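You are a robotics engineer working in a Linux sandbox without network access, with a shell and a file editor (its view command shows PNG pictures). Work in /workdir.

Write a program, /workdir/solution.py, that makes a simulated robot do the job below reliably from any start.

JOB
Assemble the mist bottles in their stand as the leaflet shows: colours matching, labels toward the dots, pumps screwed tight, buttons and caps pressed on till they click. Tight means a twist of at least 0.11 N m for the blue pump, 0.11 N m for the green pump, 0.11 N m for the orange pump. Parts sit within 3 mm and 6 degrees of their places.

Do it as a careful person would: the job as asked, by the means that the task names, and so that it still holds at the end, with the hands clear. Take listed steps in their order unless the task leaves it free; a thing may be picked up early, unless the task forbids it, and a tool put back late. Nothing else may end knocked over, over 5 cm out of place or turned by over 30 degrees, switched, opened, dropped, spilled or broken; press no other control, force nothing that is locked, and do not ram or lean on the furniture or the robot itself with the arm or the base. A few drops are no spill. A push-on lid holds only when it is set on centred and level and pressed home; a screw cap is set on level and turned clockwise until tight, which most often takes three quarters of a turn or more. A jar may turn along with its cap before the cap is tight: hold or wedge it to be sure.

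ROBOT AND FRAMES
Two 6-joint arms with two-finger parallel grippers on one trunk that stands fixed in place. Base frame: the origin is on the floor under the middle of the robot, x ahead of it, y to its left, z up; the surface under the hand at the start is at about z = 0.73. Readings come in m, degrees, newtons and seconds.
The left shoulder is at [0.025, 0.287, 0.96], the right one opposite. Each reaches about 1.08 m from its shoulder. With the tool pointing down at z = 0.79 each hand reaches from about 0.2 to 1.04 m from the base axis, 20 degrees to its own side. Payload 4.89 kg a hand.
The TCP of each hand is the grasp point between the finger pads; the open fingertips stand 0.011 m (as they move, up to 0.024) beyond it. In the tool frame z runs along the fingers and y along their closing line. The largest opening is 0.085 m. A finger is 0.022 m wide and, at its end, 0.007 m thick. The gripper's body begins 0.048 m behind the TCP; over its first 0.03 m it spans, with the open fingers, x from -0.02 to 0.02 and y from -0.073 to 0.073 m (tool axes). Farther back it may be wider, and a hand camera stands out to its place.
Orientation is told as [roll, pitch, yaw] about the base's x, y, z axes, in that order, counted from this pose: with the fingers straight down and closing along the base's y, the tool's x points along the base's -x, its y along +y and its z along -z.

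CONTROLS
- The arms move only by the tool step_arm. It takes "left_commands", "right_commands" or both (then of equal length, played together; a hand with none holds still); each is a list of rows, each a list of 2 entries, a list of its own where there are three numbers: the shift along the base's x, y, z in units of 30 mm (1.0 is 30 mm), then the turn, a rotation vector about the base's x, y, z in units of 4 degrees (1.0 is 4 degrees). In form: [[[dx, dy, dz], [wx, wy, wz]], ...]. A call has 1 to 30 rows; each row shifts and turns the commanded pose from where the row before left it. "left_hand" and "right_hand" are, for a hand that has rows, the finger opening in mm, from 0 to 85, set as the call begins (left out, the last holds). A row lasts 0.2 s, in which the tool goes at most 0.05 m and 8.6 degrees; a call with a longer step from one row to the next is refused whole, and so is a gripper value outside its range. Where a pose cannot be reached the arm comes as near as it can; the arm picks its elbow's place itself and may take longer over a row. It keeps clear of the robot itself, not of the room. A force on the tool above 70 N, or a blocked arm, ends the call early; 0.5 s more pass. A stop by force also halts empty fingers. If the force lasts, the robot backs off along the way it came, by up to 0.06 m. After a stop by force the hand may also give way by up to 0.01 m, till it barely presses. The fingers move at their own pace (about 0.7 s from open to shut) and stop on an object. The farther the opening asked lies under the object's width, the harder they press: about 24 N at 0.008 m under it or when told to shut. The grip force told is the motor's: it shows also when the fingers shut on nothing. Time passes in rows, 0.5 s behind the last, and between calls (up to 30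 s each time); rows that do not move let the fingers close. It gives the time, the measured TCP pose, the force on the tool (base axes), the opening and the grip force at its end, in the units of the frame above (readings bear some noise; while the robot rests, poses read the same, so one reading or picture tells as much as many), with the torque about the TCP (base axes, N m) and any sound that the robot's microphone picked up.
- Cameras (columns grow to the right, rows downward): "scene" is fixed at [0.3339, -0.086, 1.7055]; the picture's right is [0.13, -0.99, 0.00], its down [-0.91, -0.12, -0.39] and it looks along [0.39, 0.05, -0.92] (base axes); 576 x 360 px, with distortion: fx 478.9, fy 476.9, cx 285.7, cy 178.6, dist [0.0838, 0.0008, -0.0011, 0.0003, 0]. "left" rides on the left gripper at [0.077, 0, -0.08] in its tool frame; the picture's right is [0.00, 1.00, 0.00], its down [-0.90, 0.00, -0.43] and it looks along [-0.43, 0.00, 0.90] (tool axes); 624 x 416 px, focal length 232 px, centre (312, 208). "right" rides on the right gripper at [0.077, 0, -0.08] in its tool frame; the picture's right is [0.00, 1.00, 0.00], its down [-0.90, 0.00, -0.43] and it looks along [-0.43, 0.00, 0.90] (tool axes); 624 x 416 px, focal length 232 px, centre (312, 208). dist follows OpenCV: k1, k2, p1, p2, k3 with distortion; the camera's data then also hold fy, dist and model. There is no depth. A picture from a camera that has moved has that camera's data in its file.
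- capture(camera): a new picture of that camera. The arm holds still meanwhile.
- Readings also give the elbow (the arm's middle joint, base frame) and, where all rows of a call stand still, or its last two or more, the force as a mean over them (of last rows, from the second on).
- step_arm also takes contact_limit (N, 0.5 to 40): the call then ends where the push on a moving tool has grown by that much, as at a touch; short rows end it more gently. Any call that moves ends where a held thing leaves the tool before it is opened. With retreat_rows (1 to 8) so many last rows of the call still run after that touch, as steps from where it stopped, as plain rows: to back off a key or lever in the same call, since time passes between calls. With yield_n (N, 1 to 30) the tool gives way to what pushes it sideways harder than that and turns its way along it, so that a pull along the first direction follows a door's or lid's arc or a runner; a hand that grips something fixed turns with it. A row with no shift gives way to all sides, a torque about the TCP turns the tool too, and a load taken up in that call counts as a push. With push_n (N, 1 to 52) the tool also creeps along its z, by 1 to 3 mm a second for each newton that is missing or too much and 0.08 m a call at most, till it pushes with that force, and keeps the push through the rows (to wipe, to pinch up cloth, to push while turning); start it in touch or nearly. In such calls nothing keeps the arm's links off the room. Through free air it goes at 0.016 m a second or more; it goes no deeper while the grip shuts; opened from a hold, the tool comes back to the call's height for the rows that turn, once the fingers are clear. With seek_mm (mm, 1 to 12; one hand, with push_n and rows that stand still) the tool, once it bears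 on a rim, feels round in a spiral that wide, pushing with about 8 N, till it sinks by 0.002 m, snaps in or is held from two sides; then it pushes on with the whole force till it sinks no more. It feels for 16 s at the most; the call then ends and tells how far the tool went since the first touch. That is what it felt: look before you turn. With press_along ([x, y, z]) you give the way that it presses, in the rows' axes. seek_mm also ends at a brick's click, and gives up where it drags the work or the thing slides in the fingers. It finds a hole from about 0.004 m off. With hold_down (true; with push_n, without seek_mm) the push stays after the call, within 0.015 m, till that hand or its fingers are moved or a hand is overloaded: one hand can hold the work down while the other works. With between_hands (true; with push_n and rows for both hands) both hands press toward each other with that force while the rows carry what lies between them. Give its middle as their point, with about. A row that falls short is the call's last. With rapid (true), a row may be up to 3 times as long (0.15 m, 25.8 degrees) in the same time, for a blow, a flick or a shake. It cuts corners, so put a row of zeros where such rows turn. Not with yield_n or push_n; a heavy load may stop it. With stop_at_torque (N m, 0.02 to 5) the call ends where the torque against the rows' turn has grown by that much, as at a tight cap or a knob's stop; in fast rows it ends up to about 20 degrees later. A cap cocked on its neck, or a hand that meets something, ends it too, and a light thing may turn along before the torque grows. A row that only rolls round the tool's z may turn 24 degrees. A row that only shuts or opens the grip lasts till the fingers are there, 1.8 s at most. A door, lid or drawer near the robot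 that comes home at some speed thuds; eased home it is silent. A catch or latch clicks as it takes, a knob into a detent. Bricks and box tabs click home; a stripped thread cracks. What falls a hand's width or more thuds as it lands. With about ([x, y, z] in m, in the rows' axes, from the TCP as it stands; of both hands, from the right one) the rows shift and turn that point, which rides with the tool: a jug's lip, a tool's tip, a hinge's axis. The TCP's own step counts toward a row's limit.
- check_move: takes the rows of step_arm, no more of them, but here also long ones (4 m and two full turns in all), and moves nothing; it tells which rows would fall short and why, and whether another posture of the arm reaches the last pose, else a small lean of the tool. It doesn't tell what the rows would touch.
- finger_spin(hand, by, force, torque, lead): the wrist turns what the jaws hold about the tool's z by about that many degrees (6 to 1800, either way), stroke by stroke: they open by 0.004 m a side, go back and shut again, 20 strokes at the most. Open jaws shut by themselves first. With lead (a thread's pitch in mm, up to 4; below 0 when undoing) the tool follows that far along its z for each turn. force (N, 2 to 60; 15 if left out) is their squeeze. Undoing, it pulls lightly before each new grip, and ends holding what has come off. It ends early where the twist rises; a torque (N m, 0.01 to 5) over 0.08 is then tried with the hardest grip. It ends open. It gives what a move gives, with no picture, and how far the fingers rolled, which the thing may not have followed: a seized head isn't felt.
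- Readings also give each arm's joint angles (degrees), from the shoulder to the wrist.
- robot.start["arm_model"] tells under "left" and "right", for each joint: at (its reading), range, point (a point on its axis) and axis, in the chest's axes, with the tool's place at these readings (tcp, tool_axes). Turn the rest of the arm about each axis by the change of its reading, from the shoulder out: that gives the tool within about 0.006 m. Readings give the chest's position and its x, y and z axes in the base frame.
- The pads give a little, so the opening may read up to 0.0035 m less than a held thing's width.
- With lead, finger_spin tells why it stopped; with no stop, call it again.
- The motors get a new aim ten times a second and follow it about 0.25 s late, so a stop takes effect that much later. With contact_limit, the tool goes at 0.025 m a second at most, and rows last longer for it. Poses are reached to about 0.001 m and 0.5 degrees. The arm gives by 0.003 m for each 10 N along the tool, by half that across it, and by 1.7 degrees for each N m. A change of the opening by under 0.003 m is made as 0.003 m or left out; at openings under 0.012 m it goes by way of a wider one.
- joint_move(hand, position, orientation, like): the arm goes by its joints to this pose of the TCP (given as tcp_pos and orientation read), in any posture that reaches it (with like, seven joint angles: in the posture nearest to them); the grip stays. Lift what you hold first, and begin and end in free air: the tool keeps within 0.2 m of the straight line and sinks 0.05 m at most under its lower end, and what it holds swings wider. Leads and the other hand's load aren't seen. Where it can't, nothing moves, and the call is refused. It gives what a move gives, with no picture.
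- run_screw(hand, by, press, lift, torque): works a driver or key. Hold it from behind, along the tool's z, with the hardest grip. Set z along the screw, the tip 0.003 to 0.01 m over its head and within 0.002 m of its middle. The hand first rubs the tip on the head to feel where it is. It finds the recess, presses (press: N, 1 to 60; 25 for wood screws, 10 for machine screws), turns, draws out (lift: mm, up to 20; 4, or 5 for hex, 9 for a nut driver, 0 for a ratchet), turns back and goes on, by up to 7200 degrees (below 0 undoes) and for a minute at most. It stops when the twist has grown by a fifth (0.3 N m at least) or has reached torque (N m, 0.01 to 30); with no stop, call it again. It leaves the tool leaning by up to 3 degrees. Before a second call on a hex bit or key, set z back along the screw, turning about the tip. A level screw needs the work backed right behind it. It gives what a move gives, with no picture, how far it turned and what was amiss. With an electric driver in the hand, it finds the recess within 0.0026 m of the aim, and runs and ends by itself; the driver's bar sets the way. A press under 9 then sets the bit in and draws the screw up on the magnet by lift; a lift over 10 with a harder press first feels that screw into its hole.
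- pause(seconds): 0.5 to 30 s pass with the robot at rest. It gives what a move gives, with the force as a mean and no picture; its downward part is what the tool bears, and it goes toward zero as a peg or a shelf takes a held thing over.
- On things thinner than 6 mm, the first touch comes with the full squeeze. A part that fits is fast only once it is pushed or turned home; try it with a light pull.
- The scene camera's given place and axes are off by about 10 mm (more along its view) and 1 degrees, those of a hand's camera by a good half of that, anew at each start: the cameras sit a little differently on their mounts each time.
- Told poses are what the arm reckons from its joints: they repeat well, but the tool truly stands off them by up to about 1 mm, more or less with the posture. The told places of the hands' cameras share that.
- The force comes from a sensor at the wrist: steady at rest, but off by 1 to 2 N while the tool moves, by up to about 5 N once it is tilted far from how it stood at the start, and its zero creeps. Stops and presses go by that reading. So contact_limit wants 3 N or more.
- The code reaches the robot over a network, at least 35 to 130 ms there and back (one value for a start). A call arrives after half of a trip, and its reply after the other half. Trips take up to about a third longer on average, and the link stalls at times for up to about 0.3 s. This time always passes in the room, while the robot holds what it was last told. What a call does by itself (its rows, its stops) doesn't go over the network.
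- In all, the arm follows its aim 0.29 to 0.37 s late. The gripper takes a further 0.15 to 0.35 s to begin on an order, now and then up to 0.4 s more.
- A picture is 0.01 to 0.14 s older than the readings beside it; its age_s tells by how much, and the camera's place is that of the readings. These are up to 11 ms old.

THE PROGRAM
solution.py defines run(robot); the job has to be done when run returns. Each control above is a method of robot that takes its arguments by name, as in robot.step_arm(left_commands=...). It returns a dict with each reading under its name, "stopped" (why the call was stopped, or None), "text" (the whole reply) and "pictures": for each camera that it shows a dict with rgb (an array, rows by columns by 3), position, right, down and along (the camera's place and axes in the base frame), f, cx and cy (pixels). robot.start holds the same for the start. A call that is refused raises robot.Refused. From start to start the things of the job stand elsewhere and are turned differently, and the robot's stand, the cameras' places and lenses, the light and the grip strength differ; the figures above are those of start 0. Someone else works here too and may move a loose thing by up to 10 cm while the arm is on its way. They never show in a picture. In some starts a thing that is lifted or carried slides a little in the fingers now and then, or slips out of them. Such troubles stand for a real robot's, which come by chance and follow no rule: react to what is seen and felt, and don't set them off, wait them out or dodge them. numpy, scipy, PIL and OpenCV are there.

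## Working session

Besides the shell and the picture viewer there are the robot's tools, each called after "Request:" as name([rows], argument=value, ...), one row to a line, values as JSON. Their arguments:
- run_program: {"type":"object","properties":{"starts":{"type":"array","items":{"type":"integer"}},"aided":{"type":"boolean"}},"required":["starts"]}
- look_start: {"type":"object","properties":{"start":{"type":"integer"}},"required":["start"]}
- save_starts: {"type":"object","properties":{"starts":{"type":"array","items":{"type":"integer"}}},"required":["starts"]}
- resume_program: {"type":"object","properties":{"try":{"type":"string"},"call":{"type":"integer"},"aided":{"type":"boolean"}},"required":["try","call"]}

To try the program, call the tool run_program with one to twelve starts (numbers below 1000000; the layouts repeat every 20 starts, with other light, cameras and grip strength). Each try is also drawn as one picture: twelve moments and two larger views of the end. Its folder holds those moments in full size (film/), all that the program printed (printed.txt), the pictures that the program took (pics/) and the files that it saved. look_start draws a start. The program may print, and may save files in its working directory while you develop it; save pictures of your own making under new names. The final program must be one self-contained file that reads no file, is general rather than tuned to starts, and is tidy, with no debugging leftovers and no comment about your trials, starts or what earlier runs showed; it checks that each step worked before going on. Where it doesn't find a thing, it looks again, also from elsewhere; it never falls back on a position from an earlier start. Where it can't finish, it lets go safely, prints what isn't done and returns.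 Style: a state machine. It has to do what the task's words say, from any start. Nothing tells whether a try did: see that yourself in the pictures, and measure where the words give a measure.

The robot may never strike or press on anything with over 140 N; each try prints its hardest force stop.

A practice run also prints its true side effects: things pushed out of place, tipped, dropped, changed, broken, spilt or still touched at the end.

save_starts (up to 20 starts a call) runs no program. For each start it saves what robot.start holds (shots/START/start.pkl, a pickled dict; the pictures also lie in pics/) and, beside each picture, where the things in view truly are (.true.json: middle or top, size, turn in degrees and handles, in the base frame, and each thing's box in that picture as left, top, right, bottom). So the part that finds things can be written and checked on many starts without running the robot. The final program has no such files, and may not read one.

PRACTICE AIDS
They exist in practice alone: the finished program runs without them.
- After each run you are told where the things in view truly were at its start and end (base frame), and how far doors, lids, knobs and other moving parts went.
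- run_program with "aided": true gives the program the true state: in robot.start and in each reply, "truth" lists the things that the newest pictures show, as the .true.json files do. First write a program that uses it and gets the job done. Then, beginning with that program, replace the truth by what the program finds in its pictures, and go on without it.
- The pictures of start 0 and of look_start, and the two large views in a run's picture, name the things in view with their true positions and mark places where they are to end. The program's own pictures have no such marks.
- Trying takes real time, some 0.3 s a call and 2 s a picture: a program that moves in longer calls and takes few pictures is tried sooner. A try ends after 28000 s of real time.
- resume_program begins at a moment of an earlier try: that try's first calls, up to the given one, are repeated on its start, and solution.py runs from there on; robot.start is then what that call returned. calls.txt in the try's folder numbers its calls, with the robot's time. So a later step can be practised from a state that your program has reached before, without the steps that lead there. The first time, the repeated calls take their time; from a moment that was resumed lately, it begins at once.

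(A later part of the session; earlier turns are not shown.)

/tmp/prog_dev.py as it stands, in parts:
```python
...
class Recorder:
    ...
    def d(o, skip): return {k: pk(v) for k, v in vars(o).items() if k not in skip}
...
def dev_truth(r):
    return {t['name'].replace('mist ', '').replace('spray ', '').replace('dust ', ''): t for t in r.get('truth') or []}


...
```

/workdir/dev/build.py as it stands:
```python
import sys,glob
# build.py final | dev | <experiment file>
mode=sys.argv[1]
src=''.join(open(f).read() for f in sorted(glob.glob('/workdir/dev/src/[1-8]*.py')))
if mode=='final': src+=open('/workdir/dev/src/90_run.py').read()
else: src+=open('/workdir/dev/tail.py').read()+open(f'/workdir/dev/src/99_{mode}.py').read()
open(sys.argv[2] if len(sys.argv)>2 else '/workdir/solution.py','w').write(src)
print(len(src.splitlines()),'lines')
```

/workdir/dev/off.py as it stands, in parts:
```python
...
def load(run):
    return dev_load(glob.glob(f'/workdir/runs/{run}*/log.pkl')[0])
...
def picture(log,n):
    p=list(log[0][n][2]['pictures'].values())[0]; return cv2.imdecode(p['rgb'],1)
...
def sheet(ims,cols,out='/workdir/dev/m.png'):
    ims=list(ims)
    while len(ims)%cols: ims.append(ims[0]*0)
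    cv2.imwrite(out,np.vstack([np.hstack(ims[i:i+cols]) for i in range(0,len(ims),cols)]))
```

```bash
cd /workdir/dev; cat src/50_vision.py
```

```text
# ------------------------------------------------------------------------------------------ vision

# Twists (shift, turn) along which a fit may move a pose, each as long as the doubt about it.
SLIDE = np.diag([30.0, 30.0, 0.0, 0.0, 0.0, 30.0])
SLIDE_AND_RISE = np.diag([30.0, 30.0, 1.5, 0.0, 0.0, 30.0])
ROAM = np.diag([30.0, 30.0, 6.0, 0.0, 0.0, 30.0])
TUMBLE = np.diag([30.0, 30.0, 5.0, 30.0, 30.0, 30.0])
MOUNT_DOUBT = np.diag([6.0, 6.0, 6.0, 1.0, 1.0, 1.0])

# points: model points; pulls: pixels across the edge for each mm that a point moves;
# offsets: pixels from the point to the edge that was found; weights: how clear that edge is
Edges = namedtuple("Edges", "points pulls offsets weights")


class View:
    """A picture of a hand's camera. Its screens are the boxes of the robot and what it holds."""

    def __init__(self, arm, picture, screens):
        self.arm, self.rgb = arm, picture["rgb"]
        axes = np.c_[picture["right"], picture["down"], picture["along"]]
        self.told = frame(1000 * np.array(picture["position"]),
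                          Rotation.from_matrix(axes).as_matrix())
        self.focal = picture["f"]
        self.centre = np.array([picture["cx"], picture["cy"]]) - 0.5
        self.screens = np.concatenate([self.tool @ finger_boxes(arm.jaw_gap()), screens])
        self.tone = cv2.GaussianBlur(np.sqrt(self.rgb.astype(np.float32)), (0, 0), 0.7)
        self.maps = {}

    def unscreened(self):
        view = copy.copy(self)
        view.screens = NO_BOXES
        return view

    @property
    def tool(self):
        return frame(self.arm.offset) @ self.told @ inv(CAMERA)

    @property
    def camera(self):
        return frame(self.arm.offset) @ self.told @ self.arm.mount

    @property
    def eye(self):
        return place(self.camera)

    def project(self, points):
        local = carry(inv(self.camera), points)
        return local[..., :2] / np.maximum(local[..., 2:], 1.0) * self.focal + self.centre

    def rays(self, pixels):
        pixels = np.atleast_2d(pixels)
        local = np.c_[(pixels - self.centre) / self.focal, np.ones(len(pixels))]
        return unit(local) @ self.camera[:3, :3].T

    def on_level(self, pixels, z):
        rays = self.rays(pixels)
        return self.eye + rays * ((z - self.eye[2]) / np.minimum(rays[:, 2], -1e-3))[:, None]

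    def sees(self, points, things=NO_BOXES, border=4):
        pixels = self.project(points)
        size = np.array(self.rgb.shape[1::-1])
        seen = ((pixels > border) & (pixels < size - 1 - border)).all(-1)
        seen &= (points - self.eye) @ axis(self.camera) > 20
        boxes = np.concatenate([self.screens, things])
        seen[seen] = ~hidden(self.eye, points[seen], boxes)
        return seen

    def chroma(self):
        """Log ratios of red and of blue to green, both zero on the board."""
        balance = 1.0 if self.arm.board_colour is None else self.arm.board_colour
        rgb = self.tone ** 2 / np.float32(balance) + 4
        return np.log(rgb[..., 0] / rgb[..., 1]), np.log(rgb[..., 2] / rgb[..., 1])

    def likeness(self, colour):
        """For each pixel, from 0 to 1, how much it is of a part's colour or of the board's."""
        if not self.maps:
            red, blue = self.chroma()
            self.maps = {"blue": ramp(blue - red / 2, 0.1, 0.5),
                         "green": ramp(np.minimum(-red, 0.15 - blue), 0.05, 0.3),
                         "orange": ramp(red - blue, 0.35, 1.2),
                         "board": 1 - ramp(np.abs(red - blue), 0.1, 0.35)}
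        return self.maps[colour]

    def sample(self, image, pixels):
        grid = np.float32(np.atleast_2d(pixels))
        grid = grid if grid.ndim == 3 else grid[None]
        values = cv2.remap(image, grid, None, cv2.INTER_LINEAR, borderMode=cv2.BORDER_REPLICATE)
        return values.reshape(np.shape(pixels)[:-1] + image.shape[2:])

    def edges(self, points, normals, reach, colour=None):
        """Look for an edge along each normal; with a colour, for one where that colour ends."""
        if not len(points):
            return Edges(points, points, np.zeros(0), np.zeros(0))
        steps = np.arange(-2 * round(reach) - 6, 2 * round(reach) + 7) / 2
        pixels = self.project(points)
        line = pixels[:, None] + steps[:, None] * normals[:, None]
        tone = self.sample(self.tone, line)
        contrast = length(np.roll(tone, -1, 1) - np.roll(tone, 1, 1))
        peak = (contrast >= np.roll(contrast, 1, 1)) & (contrast >= np.roll(contrast, -1, 1))
        clear = contrast / (contrast + 0.5) * ramp(contrast, 0.1, 0.3)
        if colour:
            likeness = uniform_filter1d(self.sample(self.likeness(colour), line), 3, 1)
            clear = clear * ramp(np.roll(likeness, 4, 1) - np.roll(likeness, -4, 1), 0.05, 0.5)
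        merit = peak * clear * np.exp(-0.5 * (steps / reach) ** 2)
        row, best = np.arange(len(points)), 6 + merit[:, 6:-6].argmax(1)
        low, top, high = (contrast[row, best + k] for k in (-1, 0, 1))
        offsets = steps[best] + np.clip(0.25 * (high - low) / (2 * top - low - high + 1e-6), -1, 1)
        pulls = np.stack([((self.project(points + 0.1 * way) - pixels) * normals).sum(1) * 10
                          for way in (X, Y, Z)], 1)
        return Edges(points, pulls, offsets, (peak * clear)[row, best])

    def line_edges(self, points, tangents, reach, things=NO_BOXES, colour=None):
        """Edges along model lines that run anticlockwise, seen from above, round their face."""
        seen = self.sees(points, things)
        points = points[seen]
        along = unit(self.project(points + tangents[seen]) - self.project(points))
        return self.edges(points, np.c_[-along[:, 1], along[:, 0]], reach, colour)

    def hull(self, points):
        """The outline of a convex solid: its corners, their pixels and the sides' normals."""
        pixels = self.project(points)
        order = cv2.convexHull(np.float32(pixels), returnPoints=False)[:, 0]
        sides = unit(np.roll(pixels[order], -1, 0) - pixels[order])
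        return points[order], pixels[order], np.c_[sides[:, 1], -sides[:, 0]]

    def outline_edges(self, hulls, alike, reach, things, colour):
        """Edges along the outline of some convex solids, but not before others of their colour."""
        shapes = [self.hull(hull) for hull in hulls + alike]
        found = []
        for index, (points, pixels, normals) in enumerate(shapes[:len(hulls)]):
            way = np.r_[0, np.cumsum(length(np.roll(pixels, -1, 0) - pixels))]
            at = np.arange(0.5, way[-1], max(way[-1] / 64, 2.0))
            side = np.searchsorted(way, at) - 1
            share = ((at - way[side]) / np.diff(way)[side])[:, None]
            points = (1 - share) * points[side] + share * np.roll(points, -1, 0)[side]
            keep, pixels = self.sees(points, things), self.project(points)
            for _, others, outward in shapes[:index] + shapes[index + 1:]:
                keep &= ((pixels[:, None] - others) * outward).sum(-1).max(1) > 1.5
            found.append(self.edges(points[keep], normals[side][keep], reach, colour))
        return join(found)

    def blobs(self, colour, without=()):
        """Middle pixels and solid angles of the patches of a colour, but for the given solids."""
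        mask = np.uint8(self.likeness(colour) > 0.55)
        for points in without:
            pixels = np.int32(np.clip(self.hull(points)[1], -5000, 5000).round())
            cv2.fillConvexPoly(mask, pixels, 0)
            cv2.polylines(mask, [pixels], True, 0, 5)
        middles, areas = np.zeros((0, 2)), []
        for contour in cv2.findContours(mask, cv2.RETR_EXTERNAL, cv2.CHAIN_APPROX_SIMPLE)[0]:
            hull = cv2.convexHull(contour)
            moments = cv2.moments(hull)
            if moments["m00"] > 15:
                middles = np.r_[middles, [(moments["m10"], moments["m01"])] / np.r_[moments["m00"]]]
                areas.append(moments["m00"] + cv2.arcLength(hull, True) / 2)
        return middles, areas * (self.rays(middles) @ axis(self.camera)) ** 3 / self.focal ** 2


def join(edge_sets):
    return Edges(*map(np.concatenate, zip(*edge_sets)))


def leverage(edges, pivot):
    """Pixels across each edge for a shift by 1 mm and for a turn by 1 degree about the pivot."""
    return np.c_[edges.pulls, np.radians(np.cross(edges.points - pivot, edges.pulls))]


def solve(slopes, edges, reach, moved):
    """The robust least-squares step, in units of doubt, after those already moved."""
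    step = np.zeros(len(moved))
    for scale in np.array([0.6, 0.4, 0.25, 0.25]) * reach:
        weights = edges.weights / (1 + ((edges.offsets - slopes @ step) / scale) ** 2) ** 2
        step = np.linalg.solve(slopes.T @ (weights[:, None] * slopes) + np.eye(len(step)),
                               slopes.T @ (weights * edges.offsets) - moved)
    return step


def support(edges):
    """The share of a model's edges that the pictures bear out."""
    slack = np.hypot(0.5, 0.45 * length(edges.pulls))
    fits = ramp(edges.weights, 0.05, 0.3) * np.exp(-0.5 * (edges.offsets / slack) ** 2)
    return fits.sum() / (len(fits) + 5)


def refine(pose, freedom, measure, reaches):
    """Move a pose until its edges lie on the pictures'. Gives the pose and its support."""
    moved = np.zeros(len(freedom))
    for reach in reaches:
        edges = measure(pose, reach)
        step = solve(leverage(edges, place(pose)) @ freedom.T, edges, reach, moved)
        pose, moved = twisted(pose, step @ freedom), moved + step
    return pose, support(measure(pose, 2))


def rectangle(x, y, half, margin, count):
    """Points and tangents along a level rectangle, anticlockwise, but for its corners."""
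    points, tangents = [], []
    for normal in (X, Y, -X, -Y):
        tangent = np.cross(Z, normal)
        run = np.linspace(-1, 1, count) * (np.abs(tangent[:2]) @ half - margin)
        points.append((x, y, 0) + normal * np.r_[half, 0] + run[:, None] * tangent)
        tangents.append(np.tile(tangent, (count, 1)))
    return np.concatenate(points), np.concatenate(tangents)


def stand_edges(view, pose, reach, things=NO_BOXES):
    lines = [rectangle(0, 0, STAND_HALF, 11, 20)]
    for slot in SLOTS:
        lines.append(rectangle(POCKET_X, slot, np.full(2, POCKET_HALF), 4, 6))
        lines.append((ring(DOT_RADIUS, 0, 16) + (DOT_X, slot, 0), np.cross(Z, ring(1, 0, 16))))
    points, tangents = map(np.concatenate, zip(*lines))
    return view.line_edges(carry(pose, points), tangents @ pose[:3, :3].T, reach, things)


def fit_stand(views, pose, things=NO_BOXES, freedom=SLIDE_AND_RISE, reaches=(6, 4, 3, 2, 2)):
    def measure(pose, reach):
        return join([stand_edges(view, pose, reach, things) for view in views])
    return refine(pose, freedom, measure, reaches)


def find_stand(view, z, things=NO_BOXES):
    """Try the poses that a blue and a green dot suggest. Gives the best one and its support."""
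    dots = {}
    for colour in ("blue", "green"):
        middles, angles = view.blobs(colour)
        points = view.on_level(middles, z)
        areas = angles * length(points - view.eye) ** 2 / -view.rays(middles)[:, 2]
        dots[colour] = points[np.abs(np.log(areas / (np.pi * DOT_RADIUS ** 2))) < 0.8]
    best = None, 0.0
    for blue, green in itertools.product(dots["blue"], dots["green"]):
        for at_blue, at_green in itertools.permutations(SLOTS, 2):
            if abs(length(blue - green) / abs(at_blue - at_green) - 1) < 0.12:
                y = unit((blue - green) / (at_blue - at_green))
                pose = frame((blue + green) / 2, np.c_[np.cross(y, Z), y, Z])
                pose = pose @ shift(-DOT_X, -(at_blue + at_green) / 2, 0)
                best = max(best, fit_stand([view], pose, things, ROAM), key=lambda fit: fit[1])
    return best


def read_dots(views, stand):
    """For each colour, the slot whose dot has it."""
    def merit(colour, slot):
        points = carry(stand, ring(3, 0, 6) + (DOT_X, slot, 0))
        return sum(view.sample(view.likeness(colour), view.project(points)).mean()
                   for view in views if view.sees(points).all())
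    order = max(itertools.permutations(SLOTS), key=lambda order: sum(map(merit, COLOURS, order)))
    return dict(zip(COLOURS, order))


def seek_stand(view, guess, things=NO_BOXES):
    """Fit the stand from several starts round a guess."""
    return max((fit_stand([view], shift(x, y, 0) @ guess, things, ROAM, (8, 5, 3, 2))
                for x, y in itertools.product((0, -10, 10), repeat=2)), key=lambda fit: fit[1])


def calibrate(arm, views, stand):
    """Find the camera's true place on its hand from views of the stand."""
    moved = np.zeros(12)
    apparent = [seek_stand(view, stand)[0] for view in views]
    for reach in (12, 6, 4, 3, 2, 2):
        found, slopes = [], []
        for view, pose in zip(views, apparent):
            edges = stand_edges(view, pose, 3)
            way = edges.points - carry(stand @ inv(pose), edges.points)
            found.append(edges._replace(offsets=edges.offsets + (edges.pulls * way).sum(1)))
            to_camera = np.kron(np.eye(2), view.camera[:3, :3])
            slopes.append(np.c_[leverage(edges, place(stand)) @ SLIDE_AND_RISE,
                                -leverage(edges, view.eye) @ to_camera @ MOUNT_DOUBT])
        step = solve(np.concatenate(slopes), join(found), reach, moved)
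        moved += step
        stand = twisted(stand, step[:6] @ SLIDE_AND_RISE)
        arm.mount = arm.mount @ twisted(np.eye(4), step[6:] @ MOUNT_DOUBT)
        apparent = [stand] * len(views)
    return stand, min(support(stand_edges(view, stand, 2)) for view in views)


def find_board(views):
    """Slide the board's front and side edges over a map of where wood gives way to grey."""
    cell, z = 4.0, TABLE_Z + BOARD_THICKNESS
    cells = place(shift(*np.mgrid[200:1100:cell, -700:700:cell], z))
    half_x, half_y = np.int32(np.round(BOARD_HALF / cell))
    merit = np.zeros(cells.shape[:2])
    for view in views:
        red, blue = view.chroma()
        warmth = view.sample(red - blue, view.project(cells))
        warmth[~view.sees(cells)] = np.nan
        fall_x, fall_y = (np.nan_to_num(np.roll(warmth, 2, k) - np.roll(warmth, -2, k))
                          .clip(-0.3, 0.3) for k in (0, 1))
        front = uniform_filter1d(fall_x, 2 * half_y, 1) * half_y
        side = uniform_filter1d(fall_y, 2 * half_x, 0) * half_x
        merit += np.roll(front, half_x, 0) + np.roll(side, half_y, 1) - np.roll(side, -half_y, 1)
    merit = gaussian_filter(merit, 1.5)
    best = np.unravel_index(merit.argmax(), merit.shape)
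    return frame(cells[best]) if merit[best] > 0.05 * (half_x + half_y) else None


def board_colour(view, board):
    points = carry(board, place(shift(*np.mgrid[-140:141:7, -310:311:7], 0)).reshape(-1, 3))
    rgb = view.sample(view.tone, view.project(points[view.sees(points)])) ** 2 + 1
    return np.median(rgb / rgb[:, 1:2], 0)


def fit_board(views, pose, things):
    points, tangents = rectangle(0, 0, BOARD_HALF, 10, 40)

    def outline(view, pose, reach):
        top, along = carry(pose, points), tangents @ pose[:3, :3].T
        side_shows = ((view.eye - top) * np.cross(along, Z)).sum(1, keepdims=True) > 0
        return view.line_edges(top - side_shows * BOARD_THICKNESS * Z, along, reach, things, "board")

    return refine(pose, SLIDE, lambda pose, reach: join([outline(view, pose, reach)
                                                         for view in views]), (12, 8, 4, 2, 2))
```

```bash
cd /workdir/dev; ls ../runs/013_start0 ../runs/013_start0/film; cat > t24.py <<'E'
from off import *
log=load('013')
for n in range(55,80):
    c=log[0][n]; T=dev_truth(c[2])
    t=T.get('green cap')
    print(n,c[0],round(c[2].get('time',0),1),c[2].get('stopped'),c[2].get('heard'),np.round(1000*np.array(c[2]['right_tcp_pos'])),c[2]['right_opening'],c[2]['right_contact_force'],t and (t['centre'],t['tilt'],t['yaw']))
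E
python t24.py
```

```text
../runs/013_start0:
calls.txt
film
film.png
log.pkl
notes.txt
pics
printed.txt
solution.py

../runs/013_start0/film:
00_0s.png
01_29s.png
02_80s.png
03_108s.png
04_144s.png
05_183s.png
06_250s.png
07_311s.png
08_501s.png
09_667s.png
10_867s.png
11_1016s.png
55 step_arm 709.5 None None [674.   1. 895.] 0.0245 [-0.3, 0.0, -0.1] ([0.583, -0.255, 0.753], 90, 176.0)
56 step_arm 710.4 None None [673.   1. 940.] 0.0241 [0.5, 0.0, -0.1] ([0.583, -0.255, 0.753], 90, 176.0)
57 step_arm 713.1 None None [587.  36. 956.] 0.0241 [-0.4, 0.2, 1.8] ([0.583, -0.255, 0.753], 90, 176.0)Traceback (most recent call last):
  File "/workdir/dev/t24.py", line 6, in <module>
    print(n,c[0],round(c[2].get('time',0),1),c[2].get('stopped'),c[2].get('heard'),np.round(1000*np.array(c[2]['right_tcp_pos'])),c[2]['right_opening'],c[2]['right_contact_force'],t and (t['centre'],t['tilt'],t['yaw']))
                                                                                                          ~~~~^^^^^^^^^^^^^^^^^
KeyError: 'right_tcp_pos'
```

```bash
cd /workdir/dev; cat > t24.py <<'E'
from off import *
log=load('013')
for n in range(58,78):
    c=log[0][n]; T=dev_truth(c[2])
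    t=T.get('green cap'); d=c[2]
    print(n,c[0],round(d.get('time',0),1),d.get('stopped'),d.get('heard'),np.round(1000*np.array(d.get('right_tcp_pos',0))),d.get('right_opening'),d.get('right_contact_force'),t and (t['centre'],t['tilt'],t['yaw']))
E
python t24.py; cat ../runs/013_start0/printed.txt | head -40
```

```text
58 capture 0 None None 0 None None ([0.583, -0.255, 0.753], 90, 176.0)
59 step_arm 716.4 None None [ 639. -219.  792.] 0.0241 [0.5, 0.2, -0.6] ([0.583, -0.255, 0.753], 90, 176.0)
60 capture 0 None None 0 None None ([0.583, -0.255, 0.753], 90, 176.0)
61 step_arm 720.1 None None [ 637. -289.  792.] 0.0241 [-0.3, 0.1, 0.4] ([0.583, -0.255, 0.753], 90, 176.0)
62 capture 0 None None 0 None None ([0.583, -0.255, 0.753], 90, 176.0)
63 step_arm 724.0 None None [ 579. -286.  808.] 0.0241 [-1.1, 0.4, 1.2] ([0.583, -0.255, 0.753], 90, 176.0)
64 step_arm 725.1 None None [ 579. -286.  808.] 0.0323 [-1.0, 0.4, 1.2] ([0.583, -0.255, 0.753], 90, 176.0)
65 capture 0 None None 0 None None ([0.583, -0.255, 0.753], 90, 176.0)
66 step_arm 726.2 None None [ 581. -281.  798.] 0.032 [-1.2, 0.3, 1.4] ([0.583, -0.255, 0.753], 90, 176.0)
67 step_arm 728.8 None None [ 582. -264.  770.] 0.032 [-1.2, 0.3, 1.7] ([0.615, -0.16, 0.753], 90, -39.0)
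68 step_arm 730.1 None None [ 582. -264.  770.] 0.0139 [-1.1, 0.4, 1.8] ([0.615, -0.16, 0.753], 90, -39.0)
69 step_arm 731.5 None None [ 582. -264.  770.] 0.032 [-1.2, 0.3, 1.7] ([0.615, -0.16, 0.753], 90, -39.0)
70 step_arm 732.4 None None [ 580. -287.  809.] 0.032 [-1.8, 0.1, 0.9] ([0.615, -0.16, 0.753], 90, -39.0)
71 step_arm 734.9 None None [ 702. -237.  792.] 0.032 [-0.7, 0.0, 1.0] ([0.615, -0.16, 0.753], 90, -39.0)
72 capture 0 None None 0 None None ([0.615, -0.16, 0.753], 90, -39.0)
73 step_arm 740.2 None None [ 730. -250.  812.] 0.032 [-2.0, 0.4, 2.1] ([0.615, -0.16, 0.753], 90, -39.0)
74 capture 0 None None 0 None None ([0.615, -0.16, 0.753], 90, -39.0)
75 step_arm 747.5 None None [ 728. -292.  815.] 0.032 [0.0, 0.1, -0.1] ([0.615, -0.16, 0.753], 90, -39.0)
76 capture 0 None None 0 None None ([0.615, -0.16, 0.753], 90, -39.0)
77 step_arm 748.6 None None [ 727. -292.  803.] 0.032 [0.2, -0.2, 0.5] ([0.615, -0.16, 0.753], 90, -39.0)
[68] PICK: the green cap is not in the hand
The green cap is not where it was seen.
All three bottles are assembled.
t=1016 real=1205 cpu=28 calls=226
```

View /workdir/runs/013_start0/film.png

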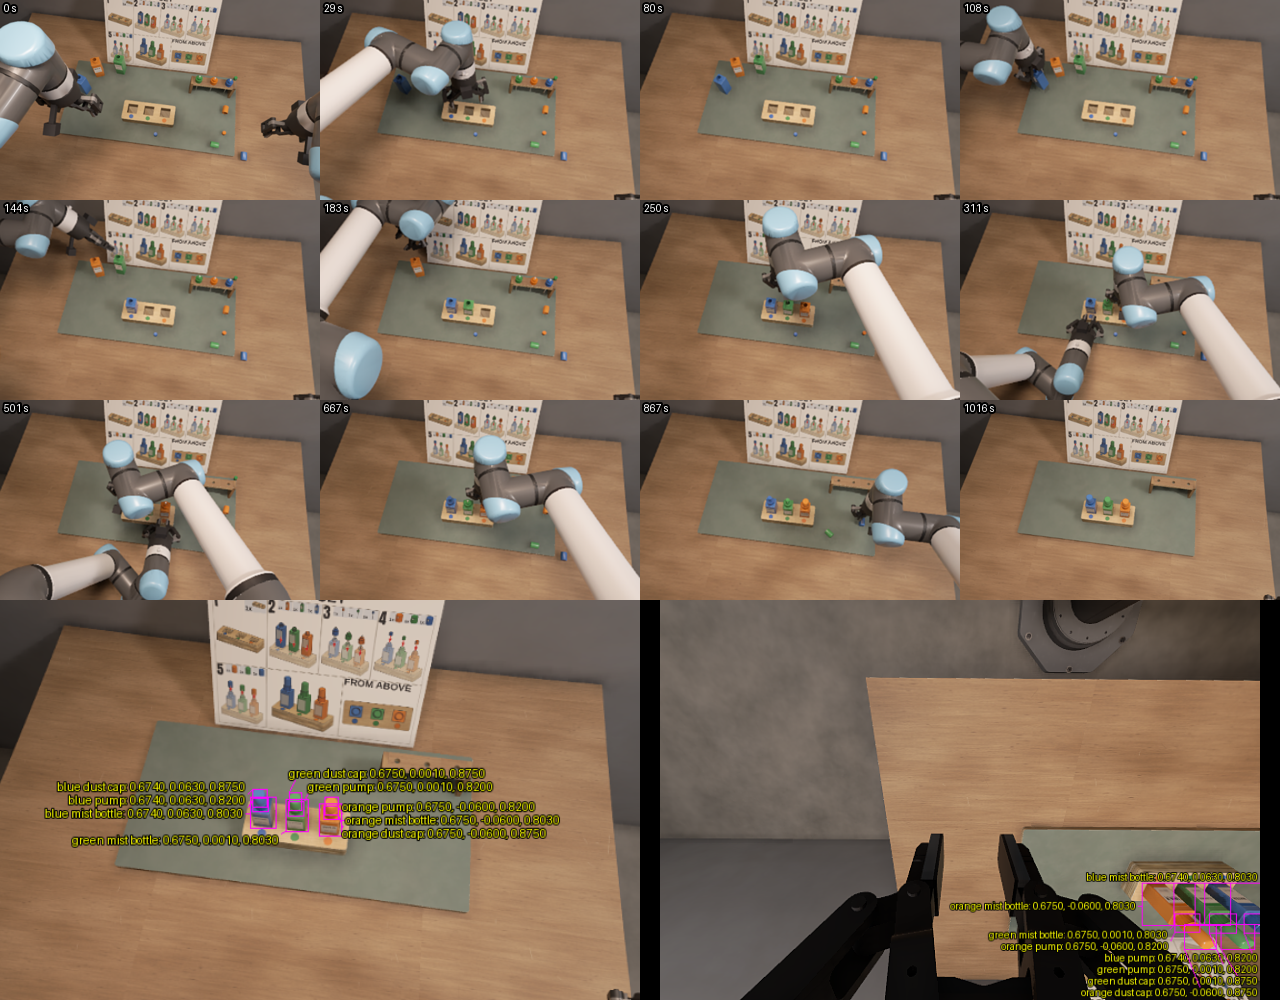

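```bash
cd /workdir/dev; python build.py dev
```

```text
1919 lines
```

Request:
run_program(starts=[2,4,9,7], aided=true)

```text
start 2: the program ran to its end; ended at 1052 s after 452 calls; force stops 0; side effects: none; picture: runs/014_start2/film.png
truly, at the start (base frame, m): blue mist bottle middle [0.591, 0.242, 0.795], turned 121.0 degrees; green mist bottle middle [0.671, 0.141, 0.795], turned 125.0 degrees; orange mist bottle middle [0.727, 0.199, 0.795], turned 92.0 degrees; blue pump middle [0.7, -0.33, 0.807], turned -90.0 degrees; blue spray button middle [0.463, -0.151, 0.749], turned 176.0 degrees; blue dust cap middle [0.508, -0.233, 0.753], turned -123.0 degrees; green pump middle [0.7, -0.22, 0.807], turned -90.0 degrees; green spray button middle [0.425, -0.331, 0.737], turned -169.0 degrees; green dust cap middle [0.578, -0.376, 0.753], turned 160.0 degrees; orange pump middle [0.7, -0.275, 0.807], turned -90.0 degrees; orange spray button middle [0.738, -0.325, 0.749], turned 131.0 degrees; orange dust cap middle [0.762, -0.291, 0.753], turned -176.0 degrees; bottle stand middle [0.569, -0.05, 0.76], turned -90.0 degrees; mist bottle board middle [0.615, -0.05, 0.78], turned -90.0 degrees; mist bottle leaflet middle [0.883, -0.05, 0.863], turned -90.0 degrees
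truly, at the end (base frame, m): blue mist bottle middle [0.576, 0.012, 0.803], turned -91.0 degrees; green mist bottle middle [0.576, -0.05, 0.803], turned -90.0 degrees; orange mist bottle middle [0.576, -0.113, 0.803], turned -90.0 degrees; blue pump middle [0.576, 0.012, 0.82], turned -73.0 degrees; blue spray button middle [0.576, 0.012, 0.877], turned 163.0 degrees; blue dust cap middle [0.576, 0.012, 0.875], turned -99.0 degrees; green pump middle [0.576, -0.05, 0.82], turned -29.0 degrees; green dust cap middle [0.576, -0.05, 0.875], turned -180.0 degrees; orange pump middle [0.576, -0.113, 0.82], turned -24.0 degrees; orange dust cap middle [0.576, -0.113, 0.875], turned -26.0 degrees
truly, parts that move: light switch rocker turns from -7 (shut) to 7 (open) degrees: 7 at the start, 7 to 7 on the way, 7 at the end
The green bottle has slid in the fingers.
All three bottles are assembled.
t=1052 real=1091 cpu=91 calls=452

start 4: the program ran to its end; ended at 1232 s after 510 calls; force stops 0; side effects: none; picture: runs/014_start4/film.png
truly, at the start (base frame, m): blue mist bottle middle [0.566, 0.279, 0.795], turned 167.0 degrees; green mist bottle middle [0.755, 0.165, 0.795], turned -21.0 degrees; orange mist bottle middle [0.412, 0.244, 0.747], turned 83.0 degrees; blue pump middle [0.75, -0.23, 0.807], turned -90.0 degrees; blue spray button middle [0.598, -0.253, 0.749], turned 171.0 degrees; blue dust cap middle [0.539, -0.255, 0.753], turned -112.0 degrees; green pump middle [0.75, -0.12, 0.807], turned -90.0 degrees; green spray button middle [0.625, -0.087, 0.749], turned -67.0 degrees; green dust cap middle [0.711, -0.31, 0.744], turned -101.0 degrees; orange pump middle [0.75, -0.175, 0.807], turned -90.0 degrees; orange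 spray button middle [0.515, -0.115, 0.749], turned -71.0 degrees; orange dust cap middle [0.689, -0.185, 0.753], turned -105.0 degrees; bottle stand middle [0.619, 0.05, 0.76], turned -90.0 degrees; mist bottle board middle [0.665, 0.05, 0.78], turned -90.0 degrees
truly, at the end (base frame, m): blue mist bottle middle [0.624, 0.112, 0.803], turned -89.0 degrees; green mist bottle middle [0.624, 0.05, 0.803], turned -91.0 degrees; orange mist bottle middle [0.625, -0.012, 0.803], turned -90.0 degrees; blue pump middle [0.624, 0.112, 0.82], turned -86.0 degrees; blue dust cap middle [0.624, 0.112, 0.875], turned -165.0 degrees; green pump middle [0.624, 0.05, 0.82], turned -133.0 degrees; green spray button middle [0.624, 0.05, 0.877], turned -136.0 degrees; green dust cap middle [0.624, 0.05, 0.875], turned -135.0 degrees; orange pump middle [0.625, -0.012, 0.82], turned -131.0 degrees; orange spray button middle [0.625, -0.012, 0.877], turned -75.0 degrees; orange dust cap middle [0.625, -0.012, 0.875], turned -60.0 degrees
The green cap is not where it was seen.
The green cap is not where it was seen.
The green cap has moved.
The green cap has slid in the fingers.
The green cap has slid in the fingers.
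[450] PICK: the right arm finds no free way
All three bottles are assembled.
t=1232 real=1277 cpu=136 calls=510

start 9: the program ran to its end; ended at 1105 s after 464 calls; force stops 0; side effects: none; picture: runs/014_start9/film.png
truly, at the start (base frame, m): blue mist bottle middle [0.656, 0.341, 0.795], turned -103.0 degrees; green mist bottle middle [0.731, -0.004, 0.795], turned -169.0 degrees; orange mist bottle middle [0.428, 0.18, 0.747], turned 101.0 degrees; blue pump middle [0.75, -0.23, 0.807], turned -90.0 degrees; blue spray button middle [0.515, -0.262, 0.749], turned 39.0 degrees; blue dust cap middle [0.635, -0.08, 0.753], turned 165.0 degrees; green pump middle [0.75, -0.12, 0.807], turned -90.0 degrees; green spray button middle [0.692, -0.301, 0.737], turned 147.0 degrees; green dust cap middle [0.84, -0.276, 0.746], turned 21.0 degrees; orange pump middle [0.75, -0.175, 0.807], turned -90.0 degrees; orange spray button middle [0.542, 0.07, 0.749], turned 143.0 degrees; orange dust cap middle [0.618, -0.237, 0.753], turned -130.0 degrees; bottle stand middle [0.619, 0.05, 0.76], turned -90.0 degrees; mist bottle board middle [0.665, 0.05, 0.78], turned -90.0 degrees; mist bottle leaflet middle [0.933, 0.05, 0.863], turned -90.0 degrees
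truly, at the end (base frame, m): blue mist bottle middle [0.625, 0.112, 0.803], turned -89.0 degrees; green mist bottle middle [0.625, 0.051, 0.803], turned -90.0 degrees; orange mist bottle middle [0.625, -0.012, 0.803], turned -90.0 degrees; blue pump middle [0.625, 0.112, 0.82], turned -78.0 degrees; blue spray button middle [0.625, 0.112, 0.877], turned 51.0 degrees; blue dust cap middle [0.625, 0.112, 0.875], turned -136.0 degrees; green pump middle [0.625, 0.051, 0.82], turned -129.0 degrees; green spray button middle [0.625, 0.051, 0.877], turned -127.0 degrees; green dust cap middle [0.625, 0.051, 0.875], turned -33.0 degrees; orange pump middle [0.625, -0.012, 0.82], turned -123.0 degrees; orange spray button middle [0.625, -0.012, 0.877], turned 134.0 degrees; orange dust cap middle [0.625, -0.012, 0.875], turned -62.0 degrees
The orange bottle is not where it was seen.
The blue cap has slid in the fingers.
The green cap has slid in the fingers.
All three bottles are assembled.
t=1105 real=1152 cpu=91 calls=464

start 7: the program ran to its end; ended at 1732 s after 605 calls; force stops 0; side effects: none; picture: runs/014_start7/film.png
truly, at the start (base frame, m): blue mist bottle middle [0.527, 0.31, 0.795], turned -4.0 degrees; green mist bottle middle [0.659, 0.261, 0.795], turned 46.0 degrees; orange mist bottle middle [0.565, 0.373, 0.795], turned 152.0 degrees; blue pump middle [0.75, -0.23, 0.807], turned -90.0 degrees; blue spray button middle [0.707, -0.177, 0.749], turned 124.0 degrees; blue dust cap middle [0.796, -0.221, 0.753], turned 114.0 degrees; green pump middle [0.75, -0.12, 0.807], turned -90.0 degrees; green spray button middle [0.534, 0.077, 0.749], turned 153.0 degrees; green dust cap middle [0.793, -0.18, 0.753], turned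 -79.0 degrees; orange pump middle [0.75, -0.175, 0.807], turned -90.0 degrees; orange spray button middle [0.512, -0.1, 0.749], turned 12.0 degrees; orange dust cap middle [0.533, -0.221, 0.753], turned -48.0 degrees; bottle stand middle [0.619, 0.05, 0.76], turned -90.0 degrees; mist bottle board middle [0.665, 0.05, 0.78], turned -90.0 degrees
truly, at the end (base frame, m): blue mist bottle middle [0.629, 0.113, 0.803], turned -89.0 degrees; green mist bottle middle [0.628, 0.05, 0.803], turned -89.0 degrees; orange mist bottle middle [0.564, 0.329, 0.795], turned 180.0 degrees; blue pump middle [0.629, 0.113, 0.82], turned -123.0 degrees; blue spray button middle [0.629, 0.113, 0.877], turned 122.0 degrees; blue dust cap middle [0.794, -0.222, 0.753], turned -159.0 degrees; green pump middle [0.628, 0.05, 0.82], turned -129.0 degrees; green spray button middle [0.628, 0.05, 0.877], turned 164.0 degrees; green dust cap middle [0.791, -0.181, 0.753], turned -166.0 degrees; orange pump middle [0.75, -0.175, 0.807], turned -90.0 degrees; orange spray button middle [0.512, -0.1, 0.749], turned 12.0 degrees; orange dust cap middle [0.532, -0.223, 0.753], turned -136.0 degrees
The orange bottle has slid in the fingers.
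The orange bottle has slid in the fingers.
[88] FIT: the orange bottle does not go in
The orange bottle has slid in the fingers.
[96] FIT: the orange bottle does not go in
The orange bottle has slid in the fingers.
The orange bottle has slid in the fingers.
[130] FIT: the orange bottle does not go in
[138] FIT: the orange bottle does not go in
[166] FIT: the orange bottle does not go in
[173] FIT: the orange bottle does not go in
[201] FIT: the orange bottle does not go in
[209] FIT: the orange bottle does not go in
[237] FIT: the orange bottle does not go in
[245] FIT: the orange bottle does not go in
[273] FIT: the orange bottle does not go in
There is no room to take the green cap.
There is no room to take the blue cap.
There is no room to take the green cap.
There is no room to take the blue cap.
There is no room to take the green cap.
There is no room to take the blue cap.
There is no room to take the green cap.
There is no room to take the blue cap.
There is no room to take the green cap.
There is no room to take the blue cap.
There is no room to take the green cap.
There is no room to take the blue cap.
There is no room to take the green cap.
There is no room to take the blue cap.
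There is no room to take the green cap.
There is no room to take the blue cap.
There is no room to take the green cap.
There is no room to take the blue cap.
There is no room to take the green cap.
There is no room to take the blue cap.
There is no room to take the green cap.
There is no room to take the blue cap.
There is no room to take the green cap.
There is no room to take the blue cap.
There is no room to take the green cap.
There is no room to take the blue cap.
There is no room to take the green cap.
There is no room to take the blue cap.
There is no room to take the green cap.
There is no room to take the blue cap.
There is no room to take the green cap.
There is no room to take the blue cap.
Not done: orange bottle, orange pump, orange button, blue cap, green cap, orange cap
t=1732 real=1795 cpu=168 calls=605
```

```bash
cd /workdir/runs/014_start7; sed -n 1,125p notes.txt | cut -c1-220
```

```text
[0] t=0 real=0 cpu=0 FIND_BOARD  left
[4] t=5 real=7 cpu=3 CALIBRATE  left
    [17] calibrated 7 0.71 [619.09  49.36 778.38] -0.07 [2.88 5.08 0.79]
    [30] calibrated 7 0.86 [618.39  49.36 777.52] -0.03 [ 4.48 -5.96  9.55]
[30] t=64 real=81 cpu=18 SURVEY  right
[30] t=64 real=81 cpu=18 CHOOSE  right
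[30] t=64 real=81 cpu=18 LOOK blue bottle right
    [33] look [528.61 310.74 787.07] 0.0 0.56 1.0
[33] t=86 real=92 cpu=19 LOOK blue bottle left
    [35] look [527.33 310.32 787.68] 0.0 0.53 1.5
[35] t=90 real=96 cpu=20 PLAN blue bottle left
[35] t=90 real=96 cpu=20 PICK blue bottle left
    [38] before [-0.15 -0.13  0.  ] 3.52 0.79
    [42] taken [-0.15  0.    0.39] 0.08 0.68 34.7
[43] t=106 real=109 cpu=20 FIT blue bottle left
    [45] load [ 0.2 -0.   0.2] 0.26 0.28 0.62
    [46] TRUE aim error [0. 1.] z err 0.87 tilt 1 yaw -90.0 -90.0 stand err [-0.   -0.24  1.13]
    [47] lowered 0.0 [0.  0.2 2.3] False
[49] t=118 real=122 cpu=21 CHOOSE blue bottle left
[49] t=118 real=122 cpu=21 LOOK green bottle left
    [51] look [661.2  260.42 787.1 ] 0.0 0.73 0.0
[51] t=122 real=125 cpu=21 LOOK green bottle left
    [53] look [660.1  260.34 787.54] 0.0 0.59 1.97
[53] t=128 real=130 cpu=22 PLAN green bottle left
[53] t=128 real=130 cpu=22 PICK green bottle left
    [56] before [-0.4   0.77  0.  ] 3.18 0.74
    [60] taken [-0.4  0.  -0.3] 0.27 0.72 35.4
[61] t=141 real=142 cpu=23 FIT green bottle left
    [63] load [-0.49  0.    0.55] 1.99 0.13 0.28
    [64] TRUE aim error [0. 0.] z err 0.27 tilt 0 yaw -91.0 -90.0 stand err [ 0.38 -0.72  0.73]
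    [65] lowered 0.0 [-0.2  0.5  2.4] False
[67] t=157 real=160 cpu=23 CHOOSE green bottle left
[67] t=157 real=160 cpu=23 LOOK orange bottle left
    [69] look [566.87 373.16 788.02] 0.0 0.83 0.0
[69] t=162 real=164 cpu=24 LOOK orange bottle left
    [71] look [565.68 372.5  788.81] 0.0 0.73 1.48
[71] t=166 real=168 cpu=25 PLAN orange bottle left
[71] t=166 real=168 cpu=25 PICK orange bottle left
    [74] before [0.4  0.93 0.  ] 3.96 0.51
    [78] taken [-2.05  0.    2.91] 1.07 0.56 34.7
[79] t=180 real=182 cpu=25 FIT orange bottle left
    [81] load [ 2.25  0.   -0.4 ] 3.55 1.73 0.59
    [83] load [ 1.45 -0.    0.48] 2.66 1.5 0.54
    [84] TRUE aim error [0. 2.] z err -0.84 tilt 6 yaw -90.0 -90.0 stand err [ 0.1  -1.5   0.84]
    [86] lowered 28.17 [0.  0.7 1.4] False
    [87] sought time: 211.0
left_tcp_pos: [0.6234, -0.0131, 0.8688]
left_orientation: [0.1, -5.8, 90.5]
left_contact_force: [-3.0, -3.2, 9.6]
left_mean force: [-0.53, -0.58, 7.63]
left_torque: [-0.11, -0.01, -0.04]
left_opening: 0.0347
left_grasp_force: 27.7
left_joint angles: [28.4, 38.6, 0.0, 78.4, 114.0, 95.0, 1
    [88] lowered 27.67 [-1.1 -0.9  1.6] False
    [88] SETBACK the orange bottle does not go in
[88] t=212 real=240 cpu=26 RECOVER orange bottle left
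[89] t=213 real=241 cpu=26 FIT orange bottle left
    [91] load [2.3  0.   0.45] 2.52 2.22 0.41
    [92] TRUE aim error [0. 4.] z err 1.02 tilt 12 yaw -90.0 -90.0 stand err [ 0.26 -1.72  0.98]
    [94] lowered 26.55 [ 0.1 -0.1  1.6] False
    [95] sought time: 238.1
left_tcp_pos: [0.6192, -0.0143, 0.8665]
left_orientation: [-0.3, -8.5, 90.7]
left_contact_force: [-2.0, -4.1, 9.4]
left_mean force: [-0.37, -0.95, 7.66]
left_torque: [-0.04, 0.05, 0.02]
left_opening: 0.0347
left_grasp_force: 27.5
left_joint angles: [29.5, 39.1, 0.0, 77.7, 112.8, 97.5, 12
    [96] lowered 24.85 [ 0.  -1.   1.7] False
    [96] SETBACK the orange bottle does not go in
[96] t=240 real=293 cpu=26 RECOVER orange bottle left
[97] t=241 real=294 cpu=26 SET_DOWN orange bottle left
    [98] load [0.49 0.   0.09] 0.02 0.47 0.41
    [100] load [-5.48  0.   -1.13] 11.0 5.27 0.43
    [102] load [-1.16  0.   -1.77] 3.45 1.92 0.61
    [104] load [ 0.15  0.   -0.18] 0.04 0.03 0.67
    [107] set down 5.22
[109] t=259 real=318 cpu=27 LOOK orange bottle left
    [111] look [565.63 329.11 786.89] 0.0 0.66 1.0
[111] t=263 real=322 cpu=27 LOOK orange bottle left
    [113] look [566.   329.52 788.06] 0.0 0.73 1.56
[113] t=267 real=327 cpu=29 PLAN orange bottle left
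[113] t=267 real=327 cpu=29 PICK orange bottle left
    [116] before [-0.05 -0.13  0.  ] 1.72 0.64
    [120] taken [-1.1   0.    0.67] 0.03 0.64 35.4
[121] t=281 real=338 cpu=30 FIT orange bottle left
    [123] load [-0.83  0.    1.02] 0.76 0.17 0.63
    [125] load [-0.84  0.    0.54] 0.96 0.43 0.6
    [126] TRUE aim error [ 0.08 -6.9 ] z err -0.71 tilt 0 yaw -91.0 -91.0 stand err [-0.26 -7.77  0.71]
    [128] lowered 29.58 [ 0.3 -0.1  1. ] False
    [129] sought time: 312.2
left_tcp_pos: [0.6198, -0.0113, 0.8709]
left_orientation: [-0.1, 0.0, 88.5]
left_contact_force: [-0.9, -0.5, 8.6]
left_mean force: [-0.15, 0.21, 7.54]
left_torque: [-0.06, 0.05, -0.02]
left_opening: 0.0347
left_grasp_force: 27.4
left_joint angles: [26.7, 36.2, 0.0, 82.8, 119.1, 90.1, 115
    [130] lowered 29.08 [-0.2 -0.2  0.9] False
    [130] SETBACK the orange bottle does not go in
[130] t=314 real=391 cpu=30 RECOVER orange bottle left
[131] t=315 real=393 cpu=30 FIT orange bottle left
    [133] load [-0.54 -0.    0.94] 1.56 0.03 0.64
    [134] TRUE aim error [ 1.08 -5.9 ] z err -0.75 tilt 1 yaw -91.0 -91.0 stand err [ 0.29 -7.14  0.75]
    [136] lowered 29.2 [-0.2 -0.5  1.2] False
    [137] sought time: 339.1
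left_tcp_pos: [0.6204, -0.0116, 0.8704]
left_orientation: [-0.4, 0.1, 89.6]
left_contact_force: [-0.3, -0.4, 8.1]
left_mean force: [-0.24, 0.26, 7.43]
left_torque: [-0.18, 0.1, -0.03]
left_opening: 0.0347
left_grasp_force: 27.9
left_joint angles: [26.7, 36.2, 0.0, 83.1, 119.6, 90.1, 116.
    [138] lowered 28.7 [-0.1  0.   1.3] False
    [138] SETBACK the orange bottle does not go in
[138] t=340 real=436 cpu=30 RECOVER orange bottle left
[139] t=342 real=438 cpu=30 SET_DOWN orange bottle left
    [140] load [-0.03  0.    0.68] 2.41 0.33 0.63
    [142] load [ 0.77 -0.    0.02] 2.01 0.66 0.72
    [145] set down 3.11
[147] t=356 real=455 cpu=31 LOOK orange bottle left
```

View /workdir/runs/014_start7/film.png

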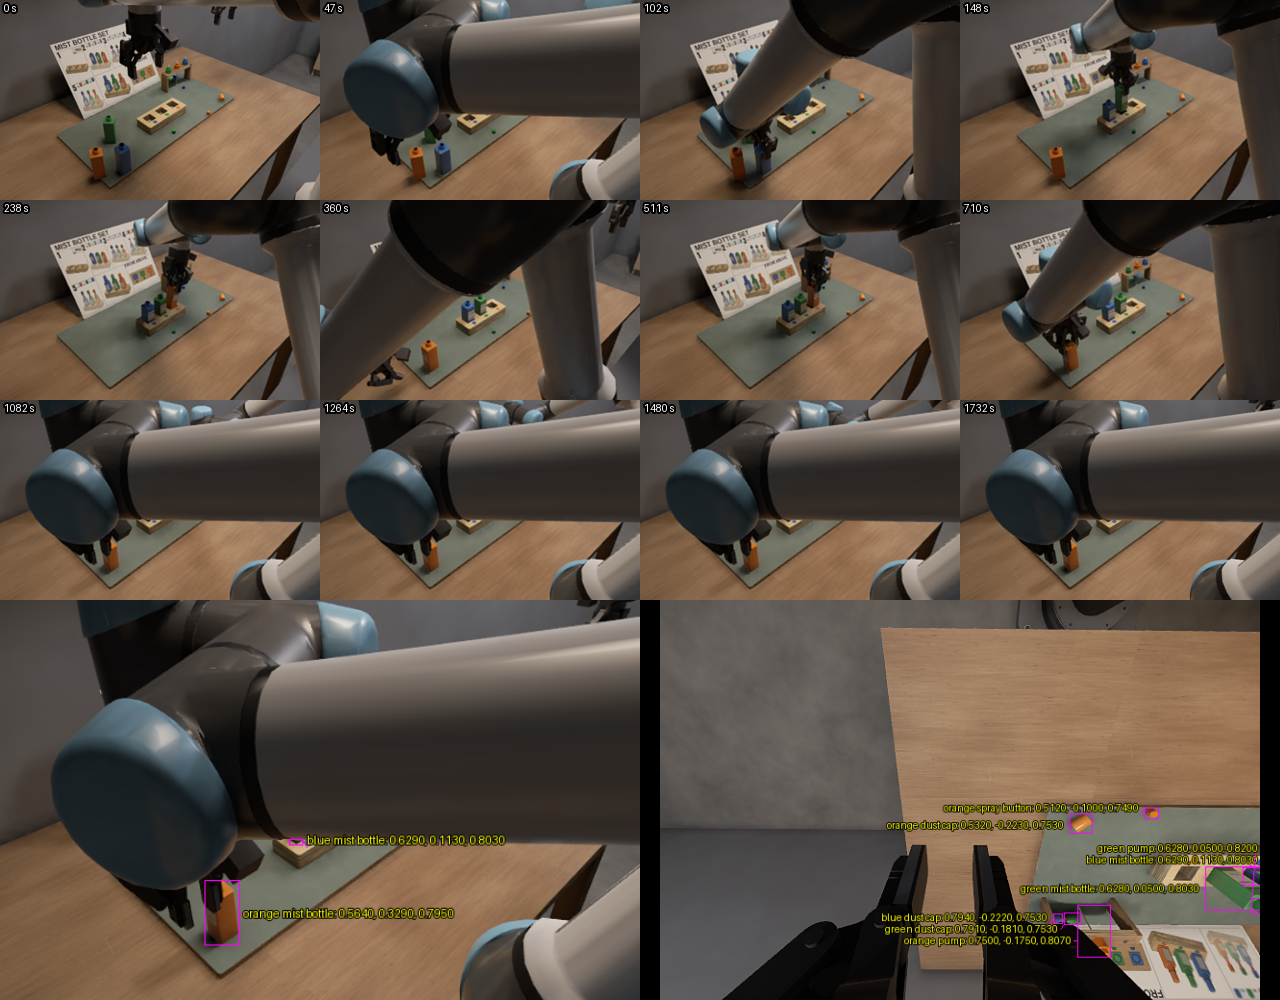

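```bash
cd /workdir/dev; cat > t25.py <<'E'
from off import *
log=load('014_start7')
ims=[]
for n in (78,81,83,123,125,133):
    im=picture(log,n)[...,::-1].copy(); cv2.putText(im,str(n),(3,14),0,.5,(0,255,255),1); ims.append(im)
sheet(ims,2)
E
python t25.py
```

```text
(no output)
```

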